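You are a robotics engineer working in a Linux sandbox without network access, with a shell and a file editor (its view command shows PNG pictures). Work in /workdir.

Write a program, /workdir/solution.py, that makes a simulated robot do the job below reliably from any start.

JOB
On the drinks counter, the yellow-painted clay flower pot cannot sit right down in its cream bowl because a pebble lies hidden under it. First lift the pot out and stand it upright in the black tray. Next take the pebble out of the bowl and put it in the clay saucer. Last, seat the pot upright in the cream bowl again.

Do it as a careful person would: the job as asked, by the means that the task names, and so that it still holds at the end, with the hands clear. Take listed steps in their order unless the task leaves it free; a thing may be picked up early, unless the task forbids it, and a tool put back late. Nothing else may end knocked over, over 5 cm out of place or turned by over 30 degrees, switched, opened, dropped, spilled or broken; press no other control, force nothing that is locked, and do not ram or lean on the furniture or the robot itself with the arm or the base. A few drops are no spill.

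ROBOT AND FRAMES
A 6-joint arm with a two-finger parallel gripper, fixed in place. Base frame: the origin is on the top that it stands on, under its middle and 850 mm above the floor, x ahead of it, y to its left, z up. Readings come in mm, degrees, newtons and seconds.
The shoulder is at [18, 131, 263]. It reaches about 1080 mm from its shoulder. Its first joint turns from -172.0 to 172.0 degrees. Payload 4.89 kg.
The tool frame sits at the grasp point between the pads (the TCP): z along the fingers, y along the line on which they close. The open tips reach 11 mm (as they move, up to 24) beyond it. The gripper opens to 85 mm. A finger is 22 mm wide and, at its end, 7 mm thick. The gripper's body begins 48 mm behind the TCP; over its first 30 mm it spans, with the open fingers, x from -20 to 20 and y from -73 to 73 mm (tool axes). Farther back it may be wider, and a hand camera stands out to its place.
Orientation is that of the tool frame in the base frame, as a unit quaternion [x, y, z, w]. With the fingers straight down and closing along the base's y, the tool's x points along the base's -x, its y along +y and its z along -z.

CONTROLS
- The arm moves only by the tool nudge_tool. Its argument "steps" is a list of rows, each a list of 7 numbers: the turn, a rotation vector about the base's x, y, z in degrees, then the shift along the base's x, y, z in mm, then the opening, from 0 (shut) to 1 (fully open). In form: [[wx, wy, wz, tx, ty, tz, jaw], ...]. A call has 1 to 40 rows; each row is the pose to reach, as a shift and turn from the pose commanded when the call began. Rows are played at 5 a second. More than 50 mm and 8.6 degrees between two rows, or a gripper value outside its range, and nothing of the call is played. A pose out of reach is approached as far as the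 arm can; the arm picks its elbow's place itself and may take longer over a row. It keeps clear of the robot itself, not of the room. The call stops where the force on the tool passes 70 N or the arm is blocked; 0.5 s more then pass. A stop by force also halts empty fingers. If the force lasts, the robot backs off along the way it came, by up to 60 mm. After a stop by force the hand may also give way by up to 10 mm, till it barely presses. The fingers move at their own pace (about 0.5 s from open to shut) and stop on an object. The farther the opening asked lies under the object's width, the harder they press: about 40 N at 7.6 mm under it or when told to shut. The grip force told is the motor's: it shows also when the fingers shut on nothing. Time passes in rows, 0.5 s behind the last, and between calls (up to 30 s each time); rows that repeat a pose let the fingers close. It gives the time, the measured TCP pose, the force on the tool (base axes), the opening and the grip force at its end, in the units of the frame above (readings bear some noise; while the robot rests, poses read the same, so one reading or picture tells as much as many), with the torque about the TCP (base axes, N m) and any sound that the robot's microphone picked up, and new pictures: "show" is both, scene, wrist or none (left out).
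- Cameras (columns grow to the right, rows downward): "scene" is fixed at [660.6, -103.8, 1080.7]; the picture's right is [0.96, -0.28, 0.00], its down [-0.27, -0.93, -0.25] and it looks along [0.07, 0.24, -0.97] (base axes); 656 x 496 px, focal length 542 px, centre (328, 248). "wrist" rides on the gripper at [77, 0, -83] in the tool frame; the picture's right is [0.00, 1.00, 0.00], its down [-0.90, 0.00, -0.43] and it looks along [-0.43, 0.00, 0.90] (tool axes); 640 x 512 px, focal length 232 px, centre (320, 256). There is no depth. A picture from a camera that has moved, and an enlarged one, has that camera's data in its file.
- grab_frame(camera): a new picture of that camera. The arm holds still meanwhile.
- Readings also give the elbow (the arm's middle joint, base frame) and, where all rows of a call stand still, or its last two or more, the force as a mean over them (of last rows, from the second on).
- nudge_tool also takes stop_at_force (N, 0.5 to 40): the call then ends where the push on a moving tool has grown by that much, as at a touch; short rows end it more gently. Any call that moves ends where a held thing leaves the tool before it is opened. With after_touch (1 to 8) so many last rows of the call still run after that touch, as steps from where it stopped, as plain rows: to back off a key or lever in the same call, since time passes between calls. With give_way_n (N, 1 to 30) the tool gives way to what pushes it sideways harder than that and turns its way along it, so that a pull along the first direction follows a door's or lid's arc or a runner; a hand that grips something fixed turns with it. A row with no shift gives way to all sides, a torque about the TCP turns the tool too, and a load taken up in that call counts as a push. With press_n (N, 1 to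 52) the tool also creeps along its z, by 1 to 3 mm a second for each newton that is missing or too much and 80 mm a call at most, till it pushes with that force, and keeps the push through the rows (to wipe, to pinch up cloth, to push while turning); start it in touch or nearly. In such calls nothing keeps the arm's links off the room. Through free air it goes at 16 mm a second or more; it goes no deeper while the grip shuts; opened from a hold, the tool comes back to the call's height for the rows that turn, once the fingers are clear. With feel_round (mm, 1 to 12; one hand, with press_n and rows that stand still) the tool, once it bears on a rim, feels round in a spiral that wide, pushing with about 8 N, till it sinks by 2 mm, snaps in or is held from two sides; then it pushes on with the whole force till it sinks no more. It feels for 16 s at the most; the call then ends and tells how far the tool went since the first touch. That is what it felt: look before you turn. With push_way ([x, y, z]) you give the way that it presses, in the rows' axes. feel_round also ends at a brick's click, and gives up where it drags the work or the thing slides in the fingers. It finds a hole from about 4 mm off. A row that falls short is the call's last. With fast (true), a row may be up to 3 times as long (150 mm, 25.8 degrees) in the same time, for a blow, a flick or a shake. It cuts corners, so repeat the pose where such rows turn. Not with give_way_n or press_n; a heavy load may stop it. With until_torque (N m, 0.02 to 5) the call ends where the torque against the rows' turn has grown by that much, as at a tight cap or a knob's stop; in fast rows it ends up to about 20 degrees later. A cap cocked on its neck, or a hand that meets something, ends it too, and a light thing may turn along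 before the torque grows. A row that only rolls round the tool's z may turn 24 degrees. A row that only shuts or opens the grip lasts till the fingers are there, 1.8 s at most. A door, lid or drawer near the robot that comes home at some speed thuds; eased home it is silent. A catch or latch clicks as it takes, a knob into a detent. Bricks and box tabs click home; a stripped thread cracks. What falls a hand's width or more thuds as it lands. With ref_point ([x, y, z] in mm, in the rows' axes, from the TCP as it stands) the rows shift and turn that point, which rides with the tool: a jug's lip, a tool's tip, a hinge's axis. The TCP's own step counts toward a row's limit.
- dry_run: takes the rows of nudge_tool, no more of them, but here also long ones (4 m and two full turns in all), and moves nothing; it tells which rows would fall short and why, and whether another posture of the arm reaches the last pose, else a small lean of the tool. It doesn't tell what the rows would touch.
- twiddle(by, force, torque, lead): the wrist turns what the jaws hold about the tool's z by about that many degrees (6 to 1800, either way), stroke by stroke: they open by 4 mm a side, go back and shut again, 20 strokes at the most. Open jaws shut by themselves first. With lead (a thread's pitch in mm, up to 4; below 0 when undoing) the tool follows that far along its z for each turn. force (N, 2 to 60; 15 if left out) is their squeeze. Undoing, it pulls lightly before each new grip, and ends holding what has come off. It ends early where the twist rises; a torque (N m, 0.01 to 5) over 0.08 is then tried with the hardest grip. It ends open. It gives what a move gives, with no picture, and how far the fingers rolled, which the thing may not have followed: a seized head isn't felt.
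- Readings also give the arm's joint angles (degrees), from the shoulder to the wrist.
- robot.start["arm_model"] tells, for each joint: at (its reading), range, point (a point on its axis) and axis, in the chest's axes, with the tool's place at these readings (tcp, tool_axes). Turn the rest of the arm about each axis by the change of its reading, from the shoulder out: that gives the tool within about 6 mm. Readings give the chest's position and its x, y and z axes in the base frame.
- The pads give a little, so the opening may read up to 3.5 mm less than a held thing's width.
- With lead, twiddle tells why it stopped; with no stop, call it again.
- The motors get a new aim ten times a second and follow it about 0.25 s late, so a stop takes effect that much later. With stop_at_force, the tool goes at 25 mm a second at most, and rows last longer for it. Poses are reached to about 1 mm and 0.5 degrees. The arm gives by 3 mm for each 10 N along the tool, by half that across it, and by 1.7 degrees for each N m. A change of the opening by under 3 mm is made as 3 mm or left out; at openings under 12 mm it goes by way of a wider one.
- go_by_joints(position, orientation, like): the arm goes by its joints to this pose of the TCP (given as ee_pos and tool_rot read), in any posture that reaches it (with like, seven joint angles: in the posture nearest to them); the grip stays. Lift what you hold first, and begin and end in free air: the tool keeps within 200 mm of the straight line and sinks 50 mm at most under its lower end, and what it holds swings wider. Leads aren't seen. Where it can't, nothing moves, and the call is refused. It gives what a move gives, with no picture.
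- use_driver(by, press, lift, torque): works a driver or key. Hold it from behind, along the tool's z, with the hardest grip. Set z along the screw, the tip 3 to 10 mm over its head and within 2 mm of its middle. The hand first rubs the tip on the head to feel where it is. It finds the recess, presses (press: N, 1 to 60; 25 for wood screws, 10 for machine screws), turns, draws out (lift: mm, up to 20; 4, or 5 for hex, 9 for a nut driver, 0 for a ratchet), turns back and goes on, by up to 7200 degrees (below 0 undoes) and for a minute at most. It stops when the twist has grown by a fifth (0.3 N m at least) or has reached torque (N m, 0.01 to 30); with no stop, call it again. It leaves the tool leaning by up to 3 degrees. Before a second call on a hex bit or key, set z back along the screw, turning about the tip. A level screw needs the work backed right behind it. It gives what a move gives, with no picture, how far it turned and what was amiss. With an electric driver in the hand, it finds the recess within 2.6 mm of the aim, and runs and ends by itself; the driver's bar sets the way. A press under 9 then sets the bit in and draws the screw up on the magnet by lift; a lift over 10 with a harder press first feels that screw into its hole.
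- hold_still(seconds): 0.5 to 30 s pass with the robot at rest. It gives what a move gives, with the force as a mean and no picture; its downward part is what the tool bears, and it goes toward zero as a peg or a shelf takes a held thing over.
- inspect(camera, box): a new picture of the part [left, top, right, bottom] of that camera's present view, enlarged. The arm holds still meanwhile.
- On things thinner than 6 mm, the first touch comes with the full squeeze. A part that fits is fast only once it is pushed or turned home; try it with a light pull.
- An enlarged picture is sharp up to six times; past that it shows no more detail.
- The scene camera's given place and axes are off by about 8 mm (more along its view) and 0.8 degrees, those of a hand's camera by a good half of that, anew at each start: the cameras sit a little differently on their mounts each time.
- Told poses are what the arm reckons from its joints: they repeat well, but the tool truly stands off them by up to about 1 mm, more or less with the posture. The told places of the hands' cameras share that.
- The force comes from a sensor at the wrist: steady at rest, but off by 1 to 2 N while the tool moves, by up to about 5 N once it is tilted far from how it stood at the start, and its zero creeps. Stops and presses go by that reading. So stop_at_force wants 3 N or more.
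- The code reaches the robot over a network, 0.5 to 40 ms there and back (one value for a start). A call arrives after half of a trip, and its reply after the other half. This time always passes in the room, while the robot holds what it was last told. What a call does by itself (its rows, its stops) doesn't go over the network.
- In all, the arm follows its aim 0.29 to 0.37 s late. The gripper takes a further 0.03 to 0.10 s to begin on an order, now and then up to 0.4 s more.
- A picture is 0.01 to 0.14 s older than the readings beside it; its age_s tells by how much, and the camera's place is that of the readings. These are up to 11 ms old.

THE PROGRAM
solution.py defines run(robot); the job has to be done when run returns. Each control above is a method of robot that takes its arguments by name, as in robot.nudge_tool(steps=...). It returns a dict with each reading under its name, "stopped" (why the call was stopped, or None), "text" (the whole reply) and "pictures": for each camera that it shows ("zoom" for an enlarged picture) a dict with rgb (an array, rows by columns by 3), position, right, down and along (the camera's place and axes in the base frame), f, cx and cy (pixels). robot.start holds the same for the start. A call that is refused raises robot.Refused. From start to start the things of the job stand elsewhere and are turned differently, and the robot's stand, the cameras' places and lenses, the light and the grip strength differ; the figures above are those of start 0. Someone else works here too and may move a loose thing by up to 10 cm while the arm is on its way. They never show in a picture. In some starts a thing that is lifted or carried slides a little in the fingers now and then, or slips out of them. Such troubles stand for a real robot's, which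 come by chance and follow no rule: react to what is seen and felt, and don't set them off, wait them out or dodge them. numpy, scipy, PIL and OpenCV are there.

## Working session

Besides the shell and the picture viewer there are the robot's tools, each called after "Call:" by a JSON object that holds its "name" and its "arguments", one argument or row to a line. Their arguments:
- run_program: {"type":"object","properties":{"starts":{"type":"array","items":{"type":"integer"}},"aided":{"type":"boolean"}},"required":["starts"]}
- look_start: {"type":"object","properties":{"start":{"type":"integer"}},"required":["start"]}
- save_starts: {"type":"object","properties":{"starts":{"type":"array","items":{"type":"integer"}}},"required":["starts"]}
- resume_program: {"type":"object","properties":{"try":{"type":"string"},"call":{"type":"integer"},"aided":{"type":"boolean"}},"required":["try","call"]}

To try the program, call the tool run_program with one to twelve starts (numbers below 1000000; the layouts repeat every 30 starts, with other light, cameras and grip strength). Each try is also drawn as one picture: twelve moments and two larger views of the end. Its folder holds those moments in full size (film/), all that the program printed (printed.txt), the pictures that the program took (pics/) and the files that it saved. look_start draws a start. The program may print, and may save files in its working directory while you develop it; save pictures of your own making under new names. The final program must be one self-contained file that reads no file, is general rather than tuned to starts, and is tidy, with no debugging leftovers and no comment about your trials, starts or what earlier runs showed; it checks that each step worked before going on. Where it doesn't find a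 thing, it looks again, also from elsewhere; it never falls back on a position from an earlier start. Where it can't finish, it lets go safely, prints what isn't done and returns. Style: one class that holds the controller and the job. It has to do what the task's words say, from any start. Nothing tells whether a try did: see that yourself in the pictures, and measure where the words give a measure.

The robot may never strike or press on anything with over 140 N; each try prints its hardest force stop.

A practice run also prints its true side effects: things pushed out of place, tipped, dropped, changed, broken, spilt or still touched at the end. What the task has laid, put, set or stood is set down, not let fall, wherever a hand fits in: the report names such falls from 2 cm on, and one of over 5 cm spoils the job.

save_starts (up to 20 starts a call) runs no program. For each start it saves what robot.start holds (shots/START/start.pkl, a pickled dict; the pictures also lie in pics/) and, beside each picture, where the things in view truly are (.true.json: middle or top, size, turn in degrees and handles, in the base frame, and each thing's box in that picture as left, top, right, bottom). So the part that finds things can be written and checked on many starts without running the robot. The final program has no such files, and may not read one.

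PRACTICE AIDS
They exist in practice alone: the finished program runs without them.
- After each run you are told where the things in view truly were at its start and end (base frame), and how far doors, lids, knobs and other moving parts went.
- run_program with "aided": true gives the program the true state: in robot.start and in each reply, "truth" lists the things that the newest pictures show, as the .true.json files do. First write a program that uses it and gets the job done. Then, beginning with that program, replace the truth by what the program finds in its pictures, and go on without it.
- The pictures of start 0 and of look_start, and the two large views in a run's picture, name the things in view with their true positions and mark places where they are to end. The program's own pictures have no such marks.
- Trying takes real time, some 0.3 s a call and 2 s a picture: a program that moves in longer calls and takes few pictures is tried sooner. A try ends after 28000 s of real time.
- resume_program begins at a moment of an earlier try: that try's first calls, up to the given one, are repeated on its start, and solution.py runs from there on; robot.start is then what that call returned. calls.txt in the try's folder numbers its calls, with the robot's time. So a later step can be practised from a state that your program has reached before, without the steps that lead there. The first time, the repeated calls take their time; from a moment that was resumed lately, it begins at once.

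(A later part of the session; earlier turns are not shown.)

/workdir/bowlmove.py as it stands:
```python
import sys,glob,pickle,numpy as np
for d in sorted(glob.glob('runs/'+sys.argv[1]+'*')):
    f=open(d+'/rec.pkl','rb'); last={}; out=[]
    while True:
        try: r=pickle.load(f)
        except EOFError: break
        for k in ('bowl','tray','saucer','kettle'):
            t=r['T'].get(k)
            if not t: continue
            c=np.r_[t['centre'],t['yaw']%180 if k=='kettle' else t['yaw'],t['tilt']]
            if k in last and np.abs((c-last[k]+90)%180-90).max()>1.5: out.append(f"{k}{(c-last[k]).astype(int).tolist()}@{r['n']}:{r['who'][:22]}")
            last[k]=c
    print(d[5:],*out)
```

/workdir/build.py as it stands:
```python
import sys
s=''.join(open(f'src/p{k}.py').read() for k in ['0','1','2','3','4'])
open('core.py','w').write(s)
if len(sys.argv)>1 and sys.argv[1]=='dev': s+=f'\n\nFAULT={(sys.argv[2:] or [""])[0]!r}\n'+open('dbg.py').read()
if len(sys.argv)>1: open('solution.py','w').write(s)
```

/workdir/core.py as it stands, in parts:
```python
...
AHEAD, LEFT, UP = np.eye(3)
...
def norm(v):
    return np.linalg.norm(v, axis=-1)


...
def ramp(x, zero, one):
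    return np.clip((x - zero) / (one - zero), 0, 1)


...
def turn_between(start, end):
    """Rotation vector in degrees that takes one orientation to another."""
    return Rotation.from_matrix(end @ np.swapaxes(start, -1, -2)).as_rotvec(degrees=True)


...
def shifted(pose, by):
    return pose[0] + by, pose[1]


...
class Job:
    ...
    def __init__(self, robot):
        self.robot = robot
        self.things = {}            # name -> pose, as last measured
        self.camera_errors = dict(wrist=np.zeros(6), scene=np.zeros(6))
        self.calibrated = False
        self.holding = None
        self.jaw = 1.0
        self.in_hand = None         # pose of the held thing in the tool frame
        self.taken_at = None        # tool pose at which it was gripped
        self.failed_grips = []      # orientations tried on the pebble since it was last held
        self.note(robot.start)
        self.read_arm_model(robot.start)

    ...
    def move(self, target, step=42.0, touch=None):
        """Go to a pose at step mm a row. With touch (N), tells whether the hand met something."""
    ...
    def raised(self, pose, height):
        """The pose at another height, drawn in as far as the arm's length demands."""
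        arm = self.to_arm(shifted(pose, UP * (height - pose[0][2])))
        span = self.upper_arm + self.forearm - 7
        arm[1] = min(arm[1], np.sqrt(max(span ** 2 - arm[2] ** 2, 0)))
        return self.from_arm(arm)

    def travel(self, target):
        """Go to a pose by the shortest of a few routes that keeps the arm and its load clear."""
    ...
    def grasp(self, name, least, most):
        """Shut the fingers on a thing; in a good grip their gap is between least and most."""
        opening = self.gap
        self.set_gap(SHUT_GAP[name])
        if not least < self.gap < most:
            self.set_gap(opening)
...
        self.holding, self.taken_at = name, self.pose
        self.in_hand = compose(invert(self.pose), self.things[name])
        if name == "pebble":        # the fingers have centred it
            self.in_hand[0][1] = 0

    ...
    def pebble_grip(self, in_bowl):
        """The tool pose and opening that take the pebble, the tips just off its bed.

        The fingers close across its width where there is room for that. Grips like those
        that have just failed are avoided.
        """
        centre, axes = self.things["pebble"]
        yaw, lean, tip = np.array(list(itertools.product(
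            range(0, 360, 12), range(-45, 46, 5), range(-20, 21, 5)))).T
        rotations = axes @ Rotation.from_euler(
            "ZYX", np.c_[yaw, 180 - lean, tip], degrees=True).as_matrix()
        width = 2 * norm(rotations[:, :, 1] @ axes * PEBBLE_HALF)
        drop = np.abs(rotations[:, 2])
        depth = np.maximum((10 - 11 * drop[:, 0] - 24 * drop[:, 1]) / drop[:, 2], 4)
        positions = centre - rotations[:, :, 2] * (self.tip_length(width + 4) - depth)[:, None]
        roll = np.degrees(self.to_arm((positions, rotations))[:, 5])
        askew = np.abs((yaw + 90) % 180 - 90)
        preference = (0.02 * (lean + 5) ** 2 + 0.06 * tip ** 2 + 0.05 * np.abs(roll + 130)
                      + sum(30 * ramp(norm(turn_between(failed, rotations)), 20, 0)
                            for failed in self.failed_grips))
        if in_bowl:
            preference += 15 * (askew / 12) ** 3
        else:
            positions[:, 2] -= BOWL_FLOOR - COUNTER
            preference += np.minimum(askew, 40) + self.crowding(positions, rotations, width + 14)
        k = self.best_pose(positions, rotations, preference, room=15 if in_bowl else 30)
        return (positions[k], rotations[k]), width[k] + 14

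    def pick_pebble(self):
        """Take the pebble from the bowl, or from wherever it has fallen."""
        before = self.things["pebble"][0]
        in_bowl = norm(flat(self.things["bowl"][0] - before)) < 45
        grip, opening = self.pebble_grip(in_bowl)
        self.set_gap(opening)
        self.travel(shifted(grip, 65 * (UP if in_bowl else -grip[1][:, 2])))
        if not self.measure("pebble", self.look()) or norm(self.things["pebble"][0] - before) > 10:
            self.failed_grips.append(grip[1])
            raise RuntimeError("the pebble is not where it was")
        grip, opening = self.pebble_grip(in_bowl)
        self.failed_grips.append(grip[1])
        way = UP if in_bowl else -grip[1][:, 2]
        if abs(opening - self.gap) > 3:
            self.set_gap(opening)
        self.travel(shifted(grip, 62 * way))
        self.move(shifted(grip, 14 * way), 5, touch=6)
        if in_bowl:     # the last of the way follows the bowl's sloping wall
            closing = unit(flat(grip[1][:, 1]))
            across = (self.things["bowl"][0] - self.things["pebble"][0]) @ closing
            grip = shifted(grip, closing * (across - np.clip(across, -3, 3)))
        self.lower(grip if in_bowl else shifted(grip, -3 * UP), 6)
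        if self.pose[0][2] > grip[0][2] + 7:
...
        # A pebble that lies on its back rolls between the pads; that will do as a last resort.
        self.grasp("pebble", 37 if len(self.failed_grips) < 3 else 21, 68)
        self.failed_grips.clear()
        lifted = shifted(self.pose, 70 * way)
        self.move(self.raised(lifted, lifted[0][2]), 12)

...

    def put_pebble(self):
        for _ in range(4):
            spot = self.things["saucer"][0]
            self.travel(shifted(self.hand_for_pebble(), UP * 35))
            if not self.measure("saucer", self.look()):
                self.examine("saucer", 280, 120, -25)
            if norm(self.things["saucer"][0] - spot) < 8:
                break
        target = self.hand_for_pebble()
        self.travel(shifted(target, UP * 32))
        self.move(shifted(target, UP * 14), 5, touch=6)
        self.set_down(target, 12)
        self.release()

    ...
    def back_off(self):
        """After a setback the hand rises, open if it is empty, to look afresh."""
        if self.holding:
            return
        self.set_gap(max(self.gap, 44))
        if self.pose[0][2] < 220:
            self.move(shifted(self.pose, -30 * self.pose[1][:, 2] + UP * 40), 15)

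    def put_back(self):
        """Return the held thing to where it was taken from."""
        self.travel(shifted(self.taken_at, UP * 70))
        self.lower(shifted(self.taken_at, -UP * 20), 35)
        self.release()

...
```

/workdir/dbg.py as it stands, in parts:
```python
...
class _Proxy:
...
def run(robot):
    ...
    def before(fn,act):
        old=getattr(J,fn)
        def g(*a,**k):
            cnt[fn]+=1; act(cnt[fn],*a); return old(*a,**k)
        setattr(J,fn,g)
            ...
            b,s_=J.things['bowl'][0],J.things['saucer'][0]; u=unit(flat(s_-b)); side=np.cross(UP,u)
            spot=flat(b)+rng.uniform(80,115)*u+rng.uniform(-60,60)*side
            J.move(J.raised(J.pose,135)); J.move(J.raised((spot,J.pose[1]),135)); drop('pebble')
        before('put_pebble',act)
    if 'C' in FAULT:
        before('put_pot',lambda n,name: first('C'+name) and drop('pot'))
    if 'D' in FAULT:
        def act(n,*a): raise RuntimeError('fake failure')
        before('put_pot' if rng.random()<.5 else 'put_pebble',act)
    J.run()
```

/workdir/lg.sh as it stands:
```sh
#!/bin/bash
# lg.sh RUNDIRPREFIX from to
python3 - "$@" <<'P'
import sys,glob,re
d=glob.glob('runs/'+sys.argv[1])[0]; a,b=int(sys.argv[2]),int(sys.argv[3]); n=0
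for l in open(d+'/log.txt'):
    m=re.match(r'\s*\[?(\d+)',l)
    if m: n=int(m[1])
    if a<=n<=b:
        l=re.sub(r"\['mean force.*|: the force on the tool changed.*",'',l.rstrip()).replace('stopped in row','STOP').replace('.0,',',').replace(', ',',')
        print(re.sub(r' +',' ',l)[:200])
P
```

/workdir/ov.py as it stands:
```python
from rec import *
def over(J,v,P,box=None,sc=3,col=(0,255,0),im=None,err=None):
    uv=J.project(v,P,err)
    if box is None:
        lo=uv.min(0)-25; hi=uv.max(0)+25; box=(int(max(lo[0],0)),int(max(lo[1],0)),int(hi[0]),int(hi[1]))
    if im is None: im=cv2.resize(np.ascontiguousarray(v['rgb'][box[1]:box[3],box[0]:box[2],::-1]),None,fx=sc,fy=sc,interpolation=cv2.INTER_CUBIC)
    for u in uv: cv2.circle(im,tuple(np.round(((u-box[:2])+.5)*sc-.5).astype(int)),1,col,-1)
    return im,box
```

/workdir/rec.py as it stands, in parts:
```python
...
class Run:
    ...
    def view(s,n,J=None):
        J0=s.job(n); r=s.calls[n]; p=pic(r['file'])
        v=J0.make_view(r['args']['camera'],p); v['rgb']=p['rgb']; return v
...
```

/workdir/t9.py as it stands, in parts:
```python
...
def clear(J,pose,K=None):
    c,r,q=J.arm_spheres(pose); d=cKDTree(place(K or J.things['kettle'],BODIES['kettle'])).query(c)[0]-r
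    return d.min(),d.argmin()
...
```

```bash
cd /workdir; python3 - <<'E'
def sub(k,*pairs):
    s=open(f'src/p{k}.py').read()
    for a,b in pairs:
        assert s.count(a)==1,(k,a,s.count(a))
        s=s.replace(a,b)
    open(f'src/p{k}.py','w').write(s)
sub(1,('''        self.taken_at = None        # tool pose at which it was gripped
''','''        self.taken_at = None        # tool pose at which it was gripped
        self.taken_gap = None       # the fingers' gap then
'''),
('''        self.holding, self.taken_at = name, self.pose
''','''        self.holding, self.taken_at, self.taken_gap = name, self.pose, self.gap
'''),
('''since it was last held''','''since it was last laid down'''))
sub(4,('''        # A pebble that lies on its back rolls between the pads; that will do as a last resort.
        self.grasp("pebble", 37 if len(self.failed_grips) < 3 else 21, 68)
        self.failed_grips.clear()
''','''        # A pebble that lies on its back rolls between the pads; that will do as a last resort.
        self.grasp("pebble", 21 if len(self.tried_grips) > 3 else 37 if in_bowl else 30, 68)
'''),
('''    def put_pebble(self):
        for _ in range(4):
''','''    def put_pebble(self):
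        """Carry the held pebble to the saucer and lay it down there."""
        if self.gap < self.taken_gap - 8:
            self.put_back()
            raise RuntimeError("the pebble swung round in the fingers")
        for _ in range(4):
'''),
('''            self.move(shifted(self.pose, -30 * self.pose[1][:, 2] + UP * 40), 15)
''','''            back = shifted(self.pose, -30 * self.pose[1][:, 2])
            self.move(self.raised(back, back[0][2] + 40), 15)
'''),
('''        """Return the held thing to where it was taken from."""
        self.travel(shifted(self.taken_at, UP * 70))
''','''        """Return the held thing to where it was taken from, high enough in case it dangles."""
        height = max(self.pose[0][2], self.taken_at[0][2] + 110)
        self.move(self.raised(self.pose, height), 14)
        self.travel(self.raised(self.taken_at, height))
'''),
('''Grips like those
        that have just failed are avoided.''','''Grips like those
        already tried are avoided.'''),
('''                      + sum(30 * ramp(norm(turn_between(failed, rotations)), 20, 0)
                            for failed in self.failed_grips))''','''                      + sum(30 * ramp(norm(turn_between(tried, rotations)), 20, 0)
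                            for tried in self.tried_grips))'''))
for k in '14':
    s=open(f'src/p{k}.py').read().replace('failed_grips','tried_grips').replace('''self.tried_grips = []      # orientations tried on the pebble since it was last laid down''','''self.tried_grips = []       # orientations in which the hand went for the pebble''')
    open(f'src/p{k}.py','w').write(s)
E
grep -n "tried_grips" src/*.py
```

```text
src/p1.py:17:        self.tried_grips = []       # orientations in which the hand went for the pebble
src/p4.py:206:                            for tried in self.tried_grips))
src/p4.py:223:            self.tried_grips.append(grip[1])
src/p4.py:226:        self.tried_grips.append(grip[1])
src/p4.py:240:        self.grasp("pebble", 21 if len(self.tried_grips) > 3 else 37 if in_bowl else 30, 68)
```

```bash
cd /workdir; python3 - <<'E'
for k in '14':
    s=open(f'src/p{k}.py').read().replace('tried_grips','failed_grips')
    s=s.replace('''self.failed_grips = []       # orientations in which the hand went for the pebble''','''self.failed_grips = []      # orientations that have failed on the pebble since it was held''')
    s=s.replace('''Grips like those
        already tried are avoided.''','''Grips like those
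        that have just failed are avoided.''').replace('turn_between(tried,','turn_between(failed,').replace('for tried in','for failed in')
    s=s.replace('''> 3 else 37 if in_bowl else 30, 68)
''','''> 2 else 37 if in_bowl else 30, 68)
        self.failed_grips.clear()
''')
    s=s.replace('''            self.put_back()
            raise RuntimeError("the pebble swung''','''            self.failed_grips.append(self.taken_at[1])
            self.put_back()
            raise RuntimeError("the pebble swung''')
    open(f'src/p{k}.py','w').write(s)
s=open('dbg.py').read()
s=s.replace("before('put_pot' if rng.random()<.5 else 'put_pebble',act)","before('put_pot' if J.shoulder is not None and robot.start['ee_pos'][0]>0 and rng.random()<.5 else 'put_pebble',act)") if False else s
open('dbg.py','w').write(s)
E
awk 'length>100{print FILENAME":"FNR": "$0}' src/p*.py; sed -n 214,246p src/p4.py; python3 build.py dev B
```

```text
    def pick_pebble(self):
        """Take the pebble from the bowl, or from wherever it has fallen."""
        before = self.things["pebble"][0]
        in_bowl = norm(flat(self.things["bowl"][0] - before)) < 45
        grip, opening = self.pebble_grip(in_bowl)
        self.set_gap(opening)
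        self.travel(shifted(grip, 65 * (UP if in_bowl else -grip[1][:, 2])))
        if not self.measure("pebble", self.look()) or norm(self.things["pebble"][0] - before) > 10:
            self.failed_grips.append(grip[1])
            raise RuntimeError("the pebble is not where it was")
        grip, opening = self.pebble_grip(in_bowl)
        self.failed_grips.append(grip[1])
        way = UP if in_bowl else -grip[1][:, 2]
        if abs(opening - self.gap) > 3:
            self.set_gap(opening)
        self.travel(shifted(grip, 62 * way))
        self.move(shifted(grip, 14 * way), 5, touch=6)
        if in_bowl:     # the last of the way follows the bowl's sloping wall
            closing = unit(flat(grip[1][:, 1]))
            across = (self.things["bowl"][0] - self.things["pebble"][0]) @ closing
            grip = shifted(grip, closing * (across - np.clip(across, -3, 3)))
        self.lower(grip if in_bowl else shifted(grip, -3 * UP), 6)
        if self.pose[0][2] > grip[0][2] + 7:
            raise RuntimeError("the fingers did not get down beside the pebble")
        # A pebble that lies on its back rolls between the pads; that will do as a last resort.
        self.grasp("pebble", 21 if len(self.failed_grips) > 2 else 37 if in_bowl else 30, 68)
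        self.failed_grips.clear()
        lifted = shifted(self.pose, 70 * way)
        self.move(self.raised(lifted, lifted[0][2]), 12)

    def hand_for_pebble(self):
        """The tool pose that lays the pebble in the saucer.
```

Call:
{"name": "run_program", "arguments": {
  "starts": [49,41,47],
  "aided": true
}}

```text
start 49: the program ran to its end; ended at 214 s after 124 calls; force stops 0; side effects: bench pebble tipped; picture: runs/022_start49/film.png
truly, at the start (base frame, mm): painted flower pot middle [717.0, -464.0, 107.0], turned -134.0 degrees; soil block tray middle [541.0, -250.0, 43.0], turned 174.0 degrees; large clay saucer middle [897.0, -625.0, 41.0], turned 141.0 degrees; snack bowl middle [731.0, -477.0, 61.0], turned -135.0 degrees; kettle lid middle [420.0, -576.0, 245.0], turned to -0.0 degrees (shut 0.0, open 82.0); kettle switch middle [452.0, -471.0, 68.0], turned to 0.0 degrees (shut 0.0, open 14.0); kettle middle [401.0, -556.0, 144.0], turned 135.0 degrees; kettle base middle [423.0, -578.0, 42.0], turned 135.0 degrees
truly, at the end (base frame, mm): painted flower pot middle [728.0, -477.0, 88.0], turned -131.0 degrees; soil block tray middle [541.0, -250.0, 43.0], turned 174.0 degrees; painted pebble middle [896.0, -643.0, 47.0], turned -71.0 degrees; large clay saucer middle [898.0, -628.0, 41.0], turned 141.0 degrees; snack bowl middle [728.0, -478.0, 61.0], turned -137.0 degrees; popcorn maker switch middle [644.0, -790.0, 163.0], turned to -0.0 degrees (shut 0.0, open 44.0); spoons drawer middle [839.0, -646.0, -93.0], slid to 0.0 (shut 0.0, open 330.0); kettle lid middle [420.0, -576.0, 245.0], turned to -0.0 degrees (shut 0.0, open 82.0)
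truly, parts that move: kettle lid turns from 0 (shut) to 82 (open) degrees: -0 at the start, -0 to -0 on the way, -0 at the end; kettle switch turns from 0 (shut) to 14 (open) degrees: 0 at the start, 0 to 0 on the way, 0 at the end; popcorn maker switch turns from 0 (shut) to 44 (open) degrees: -0 at the start, -0 to -0 on the way, -0 at the end; spoons drawer slides from 0 (shut) to 330 (open) mm: 0 at the start, 0 to 0 on the way, 0 at the end; drink mats drawer slides from 0 (shut) to 330 (open) mm: 0 at the start, 0 to 0 on the way, 0 at the end; soda maker guard door turns from 0 (shut) to 105 (open) degrees: 0 at the start, 0 to 0 on the way, 0 at the end
Setback: the pebble slipped out of the fingers
Setback: fake slip
Done: the pebble lies in the saucer and the pot sits upright in the bowl.

start 41: the program ran to its end; ended at 195 s after 108 calls; force stops 0; side effects: bench pebble tipped; picture: runs/022_start41/film.png
truly, at the start (base frame, mm): painted flower pot middle [870.0, 79.0, 107.0], turned -89.0 degrees; soil block tray middle [559.0, 89.0, 43.0], turned -43.0 degrees; large clay saucer middle [1112.0, 80.0, 41.0], turned -27.0 degrees; snack bowl middle [889.0, 80.0, 61.0], turned -90.0 degrees; kettle lid middle [704.0, -211.0, 245.0], turned to -0.0 degrees (shut 0.0, open 82.0); kettle middle [676.0, -210.0, 144.0], turned 180.0 degrees; kettle switch middle [652.0, -114.0, 68.0], turned to 0.0 degrees (shut 0.0, open 14.0); kettle base middle [708.0, -210.0, 42.0], turned 180.0 degrees
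truly, at the end (base frame, mm): painted flower pot middle [886.0, 80.0, 88.0], turned -95.0 degrees; soil block tray middle [559.0, 89.0, 43.0], turned -43.0 degrees; painted pebble middle [1118.0, 84.0, 47.0], turned 166.0 degrees; large clay saucer middle [1112.0, 80.0, 41.0], turned -27.0 degrees; snack bowl middle [886.0, 80.0, 61.0], turned -92.0 degrees; popcorn maker switch middle [1014.0, -204.0, 163.0], turned to -0.0 degrees (shut 0.0, open 44.0); spoons drawer middle [1050.0, 36.0, -93.0], slid to 0.0 (shut 0.0, open 330.0)
truly, parts that move: kettle lid turns from 0 (shut) to 82 (open) degrees: -0 at the start, -0 to -0 on the way, -0 at the end; kettle switch turns from 0 (shut) to 14 (open) degrees: 0 at the start, 0 to 0 on the way, 0 at the end; popcorn maker switch turns from 0 (shut) to 44 (open) degrees: -0 at the start, -0 to -0 on the way, -0 at the end; spoons drawer slides from 0 (shut) to 330 (open) mm: 0 at the start, 0 to 0 on the way, 0 at the end; drink mats drawer slides from 0 (shut) to 330 (open) mm: 0 at the start, 0 to 0 on the way, 0 at the end; soda maker guard door turns from 0 (shut) to 105 (open) degrees: 0 at the start, 0 to 0 on the way, 0 at the end
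Setback: fake slip
Done: the pebble lies in the saucer and the pot sits upright in the bowl.

start 47: the program ran to its end; ended at 422 s after 220 calls; force stops 0; side effects: bench pebble was dropped, not set down; painted pebble was let fall 6 cm into its place; picture: runs/022_start47/film.png
truly, at the start (base frame, mm): painted flower pot middle [768.0, 79.0, 107.0], turned -89.0 degrees; soil block tray middle [509.0, 74.0, 43.0], turned 107.0 degrees; large clay saucer middle [1003.0, 35.0, 41.0], turned 154.0 degrees; snack bowl middle [787.0, 80.0, 61.0], turned -90.0 degrees; patio heater dial middle [645.0, -445.0, 425.0], turned to -0.0 degrees (shut 0.0, open 140.0); kettle lid middle [755.0, -211.0, 245.0], turned to -0.0 degrees (shut 0.0, open 82.0); festoon dimmer dial middle [755.0, -445.0, 425.0], turned to -0.0 degrees (shut 0.0, open 140.0); kettle middle [727.0, -210.0, 144.0], turned -180.0 degrees; kettle switch middle [703.0, -113.0, 68.0], turned to 0.0 degrees (shut 0.0, open 14.0); kettle base middle [758.0, -210.0, 42.0], turned 180.0 degrees
truly, at the end (base frame, mm): painted flower pot middle [507.0, 73.0, 87.0], turned -91.0 degrees; soil block tray middle [509.0, 74.0, 43.0], turned 107.0 degrees; painted pebble middle [927.0, 124.0, 42.0], turned -149.0 degrees; large clay saucer middle [992.0, 30.0, 41.0], turned 143.0 degrees; snack bowl middle [786.0, 79.0, 61.0], turned -91.0 degrees; kettle lid middle [755.0, -211.0, 245.0], turned to -0.0 degrees (shut 0.0, open 82.0); popcorn maker switch middle [1064.0, -204.0, 163.0], turned to -0.0 degrees (shut 0.0, open 44.0); kettle switch middle [703.0, -113.0, 68.0], turned to 0.0 degrees (shut 0.0, open 14.0); kettle middle [727.0, -210.0, 144.0], turned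 -180.0 degrees; kettle base middle [758.0, -210.0, 42.0], turned 180.0 degrees
truly, parts that move: patio heater dial turns from 0 (shut) to 140 (open) degrees: -0 at the start, -0 to -0 on the way, -0 at the end; kettle lid turns from 0 (shut) to 82 (open) degrees: -0 at the start, -0 to -0 on the way, -0 at the end; festoon dimmer dial turns from 0 (shut) to 140 (open) degrees: -0 at the start, -0 to -0 on the way, -0 at the end; kettle switch turns from 0 (shut) to 14 (open) degrees: 0 at the start, 0 to 0 on the way, 0 at the end; drink mats drawer slides from 0 (shut) to 330 (open) mm: 0 at the start, 0 to 0 on the way, 0 at the end; popcorn maker switch turns from 0 (shut) to 44 (open) degrees: -0 at the start, -0 to -0 on the way, -0 at the end; spoons drawer slides from 0 (shut) to 330 (open) mm: 0 at the start, 0 to 0 on the way, 0 at the end
Setback: fake slip
Setback: the arm fell short of its aim
Setback: the arm fell short of its aim
Setback: the saucer is not to be seen
Setback: the saucer is not to be seen
Setback: the saucer is not to be seen
Setback: the saucer is not to be seen
Setback: the saucer is not to be seen
Setback: the saucer is not to be seen
Setback: the saucer is not to be seen
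Not done: put the pebble in the saucer; seat the pot in the bowl; see that the pebble is still in the saucer
```

```bash
cd /workdir; ./lg.sh 022_start47 58 88 | grep -v "bowl w\|set_gap" | cut -c1-165; python3 bowlmove.py 022_start47 | cut -c1-300; cat > t24.py <<'E'
from ov import *
R=Run('022_start47'); ims=[]
for n in [n for n,c in R.calls.items() if c['name']=='grab_frame' and n>68 and c['args']['camera']=='wrist'][:3]:
    v=R.view(n); ims.append(cv2.resize(np.ascontiguousarray(v['rgb'][:,:,::-1]),(400,320))); print(n,R.calls[n]['who'],end='; ')
cv2.imwrite('my/s47.png',np.hstack(ims))
E
python3 t24.py
```

```text
 [58] measure pebble w True [943.8 88. 45.4] yaw 24 ERR [-1.2 -3. 2.4] tilt 140 yaw -161.0 s1.00a0.69 s1.00a0.58 s1.00a0.65 s1.00a0.94
 [58] measure saucer w True [1004.8 32.8 49.6] ERR [-1.2 -0.2] tilt 0 yaw 154.0 ev0.94,0.12,0.08 s0.90a1.00
60 pick_pebble 105.4 [935.5,88.3,138.8] F [0.2,1.3,-0.6] gap 56.0 0.1 q [16,-39]
61 pick_pebble 106.3 [945.6,86.7,126.4] F [-0.5,0.1,-0.7] gap 56.0 0.1 q [2,-39] ['out of reach,approached as far as the arm can: row 1 (row 1: joint 3 at its end (1
!! Setback: the arm fell short of its aim
63 back_off 110.1 [925.6,87.5,196.4] F [-0.1,0.1,-1.3] gap 56.0 0.0 q [14,-39]
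64 pebble_in_saucer>examine 113.3 [940.3,124.2,138.9] F [-0.5,-0.3,0.9] gap 56.0 0.0 q [30,-94]
 [65] measure pebble w True [943.9 90.6 45.2] yaw 16 ERR [-1.1 -0.4 2.2] tilt 140 yaw -161.0 ev0.81,0.38,0.38 s1.00a0.98
 [65] measure saucer w True [1004.4 33.1 49.6] ERR [-1.6 0.1] tilt 0 yaw 154.0 ev0.94,0.12,0.11 s0.90a1.00
67 pick_pebble 118.3 [948.9,95,117.9] F [-0.3,0.3,0.1] gap 60.0 0.1 q [16,-42]
 [68] measure pebble w True [945.6 90.6 45.1] yaw 12 ERR [ 0.6 -0.4 2.1] tilt 140 yaw -161.0 ev0.76,0.37,0.36 s1.00a0.96
69 pick_pebble 119.5 [950.8,94.3,115.2] F [-0.6,0.3,0.2] gap 60.0 0.1 q [14,-38]
70 pick_pebble 122.2 [947.8,92.1,67.3] F [-0.4,0.1,-0.2] gap 60.0 0.0 q [21,-38]
71 pick_pebble>lower 124.7 [946.9,91.5,57.1] F [-0.4,0.7,0.1] gap 60.0 0.2 q [22,-38] ['STOP 10
72 pick_pebble>lower 126.2 [946.6,91.2,55.6] F [-0.3,0.2,1.0] gap 60.0 0.1 q [23,-38] ['STOP 5
74 pick_pebble 135.0 [951.3,95.2,124.3] F [-0.9,-0.2,-3.1] gap 27.9 43.8 q [13,-38]
!! Setback: the arm fell short of its aim
75 put_pebble 136.2 [949.6,95.6,123.9] F [-0.6,0.2,-2.8] gap 27.9 43.8 q [15,-38]
76 put_pebble 140.2 [1000.7,41.8,102.0] F [-1.8,-0.2,0.5] gap 27.9 43.8 q [16,-114]
 [77] measure saucer w False [1004.4 33.1 49.6] ERR [-61.6 -26.9] tilt 27 yaw -147.0 ev0.42,0.14 s0.65a0.42 s0.12a0.00 s0.67a0.00
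78 put_pebble>examine 142.9 [958.6,106.2,211.2] F [-0.4,0.1,-1.2] gap 27.9 44.5 q [41,-120]
 [79] measure saucer w False [1004.4 33.1 49.6] ERR [-17.6 -96.9] tilt 35 yaw -141.0 ev0.24 s1.00a0.38 s0.75a0.14
 [80] measure saucer s False [1004.4 33.1 49.6] ERR [-17.6 -96.9] tilt 35 yaw -141.0 s0.50a0.62 s0.04a0.00 s0.02a0.00 s0.90a0.00
81 put_pebble>examine>find 146.6 [933.6,60.8,267.0] F [-0.4,0.6,-1.3] gap 27.9 44.1 q [45,-61]
82 put_pebble>examine>find 149.7 [910.6,30.2,317.2] F [0.5,0,-1.9] gap 27.9 43.1 q [46,-9]
 [83] measure saucer w False [1004.4 33.1 49.6] ERR [81.4 68.1] tilt 22 yaw 113.0 s0.08a0.00 s0.15a0.00 s0.15a0.00 s0.69a0.00
 [84] measure saucer s False [1004.4 33.1 49.6] ERR [81.4 68.1] tilt 22 yaw 113.0 s0.62a0.50 s0.00a0.00 s0.06a0.00 s0.40a0.21
85 put_pebble>examine>find 155.6 [463.9,196,328.5] F [0.1,-0.4,-3.0] gap 27.9 43.9 q [114,-17]
 [86] measure saucer w False [1004.4 33.1 49.6] ERR [ 507.4 -105.9] tilt 19 yaw 134.0 s0.06a0.00 s0.15a1.00 s0.06a0.00 s0.02a0.00
 [87] measure saucer s False [1004.4 33.1 49.6] ERR [ 507.4 -105.9] tilt 19 yaw 134.0 s0.00a0.00 s0.00a0.00 s0.67a0.34 s1.00a0.00
88 put_pebble>examine>find 160.8 [816.4,26.5,328.3] F [-0.8,-0.1,-2.9] gap 27.9 43.8 q [58,-10]
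022_start47 saucer[3, -2, 0, 0, 0]@52:act>drop>set_gap saucer[-10, 5, 3, -10, 3]@73:pick_pebble>grasp>set_ saucer[-3, 5, 44, 0, 17]@74:pick_pebble saucer[-2, 0, 0, 0, 0]@75:put_pebble saucer[76, 17, -20, -291, 7]@76:put_pebble saucer[-44, 70, 110, 6, 8]@78:put_pebble>examine saucer[-24, -105, 73, 30
77 put_pebble; 79 put_pebble>examine; 83 put_pebble>examine>find; 
```

View /workdir/my/s47.png

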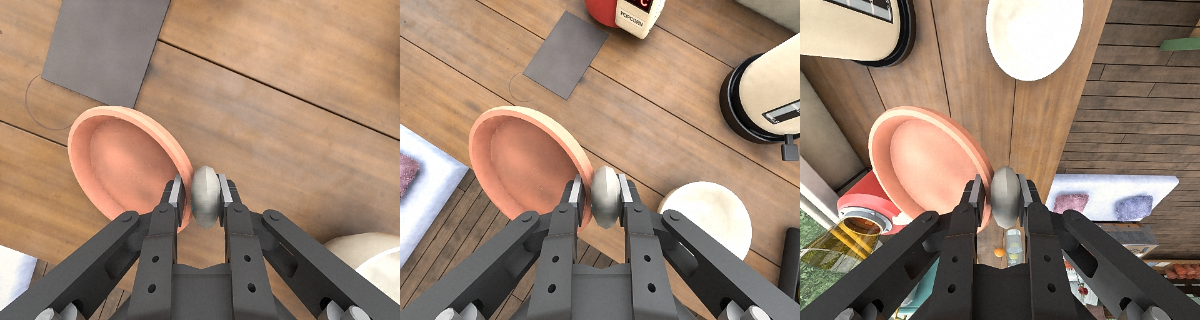

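```bash
cd /workdir && wc -l src/*.py && cat src/p0.py src/p1.py
```

```text
  182 src/p0.py
  143 src/p1.py
  265 src/p2.py
  166 src/p3.py
  342 src/p4.py
 1098 total
"""Stand the flower pot in the tray, put the pebble in the saucer, seat the pot in its bowl.

Lengths are in mm, in the base frame. A pose is a pair: position and rotation matrix.
The scene camera tells roughly where things are; the wrist camera measures them just
before each grip and each set-down, and again afterwards to check the step.
"""
import collections
import contextlib
import itertools

import cv2
import numpy as np
from scipy.optimize import least_squares
from scipy.spatial import cKDTree
from scipy.spatial.transform import Rotation

AHEAD, LEFT, UP = np.eye(3)
COUNTER = 30.0          # height of the counter top
FULL_GAP = 85.0
CAMERA_PLACE = np.array([77.0, 0.0, -83.0])     # wrist camera, tool frame
PAST_FINGERS = np.array([-0.3, 0.0, 0.954])     # its lines of sight past what is in front of it
PAST_POT = np.array([0.0, 0.0, 1.0])
POT_RADIUS, POT_HEIGHT, POT_FOOT = 59.5, 105.0, 38.0
BOWL_RADIUS, BOWL_TOP, BOWL_FLOOR = 71.0, COUNTER + 60, COUNTER + 4
SAUCER_RADIUS, SAUCER_TOP, SAUCER_FLOOR = 68.0, COUNTER + 20, COUNTER + 7
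TRAY_HALF, TRAY_TOP, TRAY_FLOOR = (109.0, 69.0), COUNTER + 24, COUNTER + 4
PEBBLE_HALF = np.array([31.5, 20.5, 11.5])
WALL_RADIUS, WALL_FLARE, GRIP_DEPTH = 55.5, 11.0, 12.0   # where and how the pot's wall is pinched
OPEN_GAP = {"pot": 44.0, "pebble": 55.0}        # opening that clears the thing
SHUT_GAP = {"pot": 0.0, "pebble": 12.0}         # opening asked to hold it
CARRY_HEIGHT = BOWL_TOP + 17                    # of the pot's foot
FORBIDDEN = 1e4         # cost of a pose that the arm must not take


def unit(v):
    v = np.asarray(v, float)
    return v / np.maximum(np.linalg.norm(v, axis=-1, keepdims=True), 1e-9)


def flat(v):
    return np.asarray(v, float) * [1, 1, 0]


def norm(v):
    return np.linalg.norm(v, axis=-1)


def dot(a, b):
    return np.sum(a * b, axis=-1)


def ramp(x, zero, one):
    return np.clip((x - zero) / (one - zero), 0, 1)


def turn(vector):
    """Rotation matrix of a rotation vector in degrees."""
    return Rotation.from_rotvec(vector, degrees=True).as_matrix()


def turn_between(start, end):
    """Rotation vector in degrees that takes one orientation to another."""
    return Rotation.from_matrix(end @ np.swapaxes(start, -1, -2)).as_rotvec(degrees=True)


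def angle(a, b):
    return np.degrees(np.arccos(np.clip(unit(a) @ unit(b), -1, 1)))


def swing(a, b):
    """The shortest rotation that takes direction a to direction b."""
    return turn(unit(np.cross(a, b)) * angle(a, b))


def ring(radius, z=0.0, count=48):
    """Points round a level circle, or an ellipse if two radii are given."""
    t = np.arange(count) * 2 * np.pi / count
    return np.c_[np.c_[np.cos(t), np.sin(t)] * radius, np.full(count, z)]


def rectangle(half, z=0.0):
    """Points round a level rectangle, leaving out its rounded corners."""
    a, b = half
    s, t = np.linspace(-0.85, 0.85, 14), np.linspace(-0.75, 0.75, 10)
    points = [(a, b * k) for k in t] + [(-a * k, b) for k in s]
    points += [(-x, -y) for x, y in points]
    return np.c_[points, np.full(len(points), z)]


def grid(centre, half, step):
    """A level square of points."""
    s = np.arange(-(half // step), half // step + 1) * step
    return centre + np.array([(x, y, 0) for x in s for y in s], float)


def place(pose, points):
    return pose[0] + np.asarray(points, float) @ pose[1].T


def compose(outer, inner):
    return place(outer, inner[0]), outer[1] @ inner[1]


def invert(pose):
    return -pose[0] @ pose[1], pose[1].T


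def shifted(pose, by):
    return pose[0] + by, pose[1]


def near(a, b, mm):
    """Whether two poses agree to so many mm and half as many degrees."""
    return norm(a[0] - b[0]) < mm and norm(turn_between(a[1], b[1])) < mm / 2


def rim_patches(outline, margin, colour, core):
    """A thing seen from above: its colour just inside the outline, and not just outside."""
    outward = unit(flat(np.cross(np.roll(outline, -1, 0) - np.roll(outline, 1, 0), UP)))[::2]
    outline = outline[::2]
    return [Patch(colour, 1, outline - margin * outward, 0.5, 4),
            Patch(colour, 0, outline + 1.3 * margin * outward, 0.5, 4),
            Patch(core, 1, 0.55 * outline, 0.1, 12)]


def cone(lower, upper, rings, count=24):
    """Points on a cone's wall between two (radius, height) pairs."""
    return np.vstack([ring(r, z, count) for r, z in np.linspace(lower, upper, rings)])


# Points of a thing that should (wanted 1) or should not (0) show a colour class. With
# facing, only the points of a round wall count whose cosine to the camera is in that range.
Patch = collections.namedtuple("Patch", "colour wanted points weight strictness facing",
                               defaults=[None])

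# Things in their own frames. The origin is the middle of the rim; for the pebble it is
# its middle, and for the kettle the middle of its foot.
PATCHES = {
    "pot": rim_patches(ring(POT_RADIUS), 8, "clay", "hollow"),
    "saucer": rim_patches(ring(SAUCER_RADIUS), 10, "clay", "shallow"),
    "bowl": rim_patches(ring(BOWL_RADIUS), 8, "cream", "cream"),
    "tray": rim_patches(rectangle(TRAY_HALF), 10, "black", "black"),
    "pebble": [Patch("stone", 1, ring(0.7 * PEBBLE_HALF[:2], 3, 16), 0.5, 3),
               Patch("stone", 0, ring(PEBBLE_HALF[:2] + 9, 0, 20), 0.5, 3),
               Patch("turquoise", 1, ring(6.5, 11, 10), 0.8, 1)],
    "kettle": [Patch("cream", 1, cone((73, 40), (58, 190), 4), 1.0, 2.5, (0.0, 1.0)),
               Patch("cream", 0, cone((84, 60), (69, 180), 3), 1.5, 2.5, (-0.2, 0.2)),
               Patch("cold", 1, np.vstack([ring(48, 212, 12), ring(25, 218, 4)]), 0.3, 3)],
}
# The curves whose outermost points make a thing's silhouette, and the channel that drops there
# (of a channel with several layers, any layer).
OUTLINES = {
    "pot": ("clay_edge", [ring(POT_RADIUS)]),
    "saucer": ("saucer_edge", [ring(SAUCER_RADIUS), ring(58, COUNTER - SAUCER_TOP)]),
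    "bowl": ("cream_edge", [ring(BOWL_RADIUS), ring(60, -30)]),
    "tray": ("cold_edge", [rectangle(TRAY_HALF), rectangle((104, 64), COUNTER - TRAY_TOP)]),
    "pebble": ("stone_edge", [ring(PEBBLE_HALF[:2])]),
}
# Points on each thing's surface, for keeping the arm clear of it.
BODIES = {
    "pot": np.vstack([cone((POT_RADIUS - 1, -24), (POT_RADIUS, 0), 2),
                      cone((POT_FOOT, -POT_HEIGHT), (51, -45), 3)]),
    "saucer": ring(SAUCER_RADIUS, 3),
    "bowl": np.vstack([cone((60, -30), (BOWL_RADIUS + 1, 1), 4, 36),
                       cone((38, -57), (54, -39), 3)]),
    "tray": rectangle(TRAY_HALF),
    "pebble": np.vstack([ring(PEBBLE_HALF[:2], 0, 12), ring(10, -PEBBLE_HALF[2], 4)]),
    "kettle": np.vstack([cone((79, 20), (60, 212), 14, 36), ring(40, 222, 16), ring(22, 238, 8),
                         ring(89, 22), ring(78, 208)]),     # last: the spout, pointing any way
}
# How far a fit may stray from its guess: x, y, z, then degrees about the thing's own axes.
FREEDOM = {"pot": [15, 15, 10, 14, 14, 0], "saucer": [10, 10, 0.4, 0, 0, 0],
           "bowl": [10, 10, 0.4, 0, 0, 0], "tray": [10, 10, 0.4, 0, 0, 10],
           "pebble": [6, 6, 0.5, 0, 0, 20]}
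# How far each camera may be from its told place (mm) and axes (degrees).
MOUNTING = {"wrist": np.array([5, 5, 10, 0.5, 0.5, 0.5]),
            "scene": np.array([8, 8, 16, 0.8, 0.8, 0.8])}
HEIGHTS = {"saucer": SAUCER_TOP, "bowl": BOWL_TOP, "tray": TRAY_TOP,
           "pebble": BOWL_FLOOR + PEBBLE_HALF[2], "kettle": COUNTER}


class Job:
    """The controller and the job.

    A step that does not go as planned raises RuntimeError; the job then looks again and
    repeats it.
    """

    def __init__(self, robot):
        self.robot = robot
        self.things = {}            # name -> pose, as last measured
        self.camera_errors = dict(wrist=np.zeros(6), scene=np.zeros(6))
        self.calibrated = False
        self.holding = None
        self.jaw = 1.0
        self.in_hand = None         # pose of the held thing in the tool frame
        self.taken_at = None        # tool pose at which it was gripped
        self.taken_gap = None       # the fingers' gap then
        self.failed_grips = []      # orientations that have failed on the pebble since it was held
        self.note(robot.start)
        self.read_arm_model(robot.start)

    # ---------------------------------------------------------------- moving

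    def note(self, reply):
        """Keep the readings of a reply."""
        if "ee_pos" in reply:
            self.pose = (np.array(reply["ee_pos"], float),
                         Rotation.from_quat(reply["tool_rot"]).as_matrix())
            self.gap = reply["finger_gap"]
            if self.holding:
                self.things[self.holding] = compose(self.pose, self.in_hand)
        return reply

    def nudge(self, rows, **options):
        """Play rows of turn and shift at the present opening, and check the hold after them."""
        try:
            reply = self.note(self.robot.nudge_tool(steps=[[*row, self.jaw] for row in rows],
                                                    **options))
        except self.robot.Refused as refusal:
            raise RuntimeError(f"a move was refused: {refusal}") from refusal
        if self.holding and self.gap < SHUT_GAP[self.holding] + 1.5:
            name, self.holding = self.holding, None
            raise RuntimeError(f"the {name} slipped out of the fingers")
        return reply

    def path(self, start, end, step):
        """Poses on the way between two, at most step mm apart; a fast way eases in and out."""
        first, last = self.to_arm(start), self.to_arm(end)
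        positions, rotations = self.from_arm(np.linspace(first, last, 11))
        rows = 10 * max(norm(np.diff(positions, axis=0)).max() / step,
                        norm(turn_between(rotations[:-1], rotations[1:])).max() / min(7, step / 4))
        speed = np.ones(int(rows) + 1)
        if rows > 2 and step > 10:
            speed = np.r_[0.4, speed, 0.6, 0.25]
        share = np.cumsum(speed) / speed.sum()
        positions, rotations = self.from_arm(first + share[:, None] * (last - first))
        positions[:, 2] = start[0][2] + share * (end[0][2] - start[0][2])
        return positions, rotations

    def move(self, target, step=42.0, touch=None):
        """Go to a pose at step mm a row. With touch (N), tells whether the hand met something."""
        positions, rotations = self.path(self.pose, target, step)
        options = dict(stop_at_force=touch) if touch else {}
        for part in np.array_split(np.arange(len(positions)), len(positions) // 25 + 1):
            rows = np.c_[turn_between(self.pose[1], rotations[part]),
                         positions[part] - self.pose[0]]
            stopped = self.nudge(rows.tolist(), **options)["stopped"]
            if stopped and touch and "force" in stopped:
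                return True
            if stopped or not near(self.pose, (positions[part[-1]], rotations[part[-1]]), 8):
                raise RuntimeError(stopped or "the arm fell short of its aim")
        return False

    def set_gap(self, gap):
        self.jaw = float(np.clip(gap / FULL_GAP, 0, 1))
        self.nudge([[0] * 6] * 4)

    def raised(self, pose, height):
        """The pose at another height, drawn in as far as the arm's length demands."""
        arm = self.to_arm(shifted(pose, UP * (height - pose[0][2])))
        span = self.upper_arm + self.forearm - 7
        arm[1] = min(arm[1], np.sqrt(max(span ** 2 - arm[2] ** 2, 0)))
        return self.from_arm(arm)

    def travel(self, target):
        """Go to a pose by the shortest of a few routes that keeps the arm and its load clear."""
        start = self.pose
        routes = [[target]]
        for rise in (0, 15, 40, 90, 150, 220):
            top = max(start[0][2], target[0][2]) + rise
            first, last = self.raised(start, top), self.raised(target, top)
            middle = (self.to_arm(first) + self.to_arm(last)) / 2
            routes += [[first, target], [first, last, target]]
            routes += [[first, self.from_arm(middle + [pan, 0, 0, 0, 0, 0]), last, target]
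                       for pan in (-0.1, 0.1)]

        def cost(route):
            legs = list(zip([start] + route, route))
            paths = [self.path(a, b, 10.0) for a, b in legs]
            strain = self.strain([np.concatenate(part) for part in zip(*paths)], tips=True, room=25)
            return strain.max() + 0.02 * (strain.sum() + sum(norm(b[0] - a[0]) for a, b in legs))

        for pose in min(routes, key=cost):
            if not near(self.pose, pose, 1.5):
                self.move(pose, 24.0 if self.holding else 42.0)

    def lower(self, target, tolerance):
        """Creep down to a pose; tells whether a touch ended it.

        A stop more than tolerance above the pose counts only if it repeats, as the force
        reading is noisy while the tool moves.
        """
        for _ in range(4):
            height = self.pose[0][2]
            if not self.move(target, 1.5, touch=4):
                return False
            if self.pose[0][2] < target[0][2] + tolerance or height - self.pose[0][2] < 1:
                break
        return True

    def set_down(self, target, tolerance):
        """Lower the held thing until it touches, which has to be about at the target."""
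        touched = self.lower(shifted(target, -UP * 12), 12 + tolerance)
        if not touched or self.pose[0][2] > target[0][2] + tolerance:
            raise RuntimeError(f"the {self.holding} did not touch down where it should")

    def grasp(self, name, least, most):
        """Shut the fingers on a thing; in a good grip their gap is between least and most."""
        opening = self.gap
        self.set_gap(SHUT_GAP[name])
        if not least < self.gap < most:
            self.set_gap(opening)
            raise RuntimeError(f"the fingers did not take the {name} squarely")
        self.holding, self.taken_at, self.taken_gap = name, self.pose, self.gap
        self.in_hand = compose(invert(self.pose), self.things[name])
        if name == "pebble":        # the fingers have centred it
            self.in_hand[0][1] = 0

    def release(self):
        """Open the fingers and draw them away."""
        name, self.holding = self.holding, None
        self.set_gap(max(OPEN_GAP[name], self.gap + 12))
        back = -self.pose[1][:, 2]
        self.move(shifted(self.pose, 60 * (back if name == "pot" else unit(back + 2 * UP))), 15)
```

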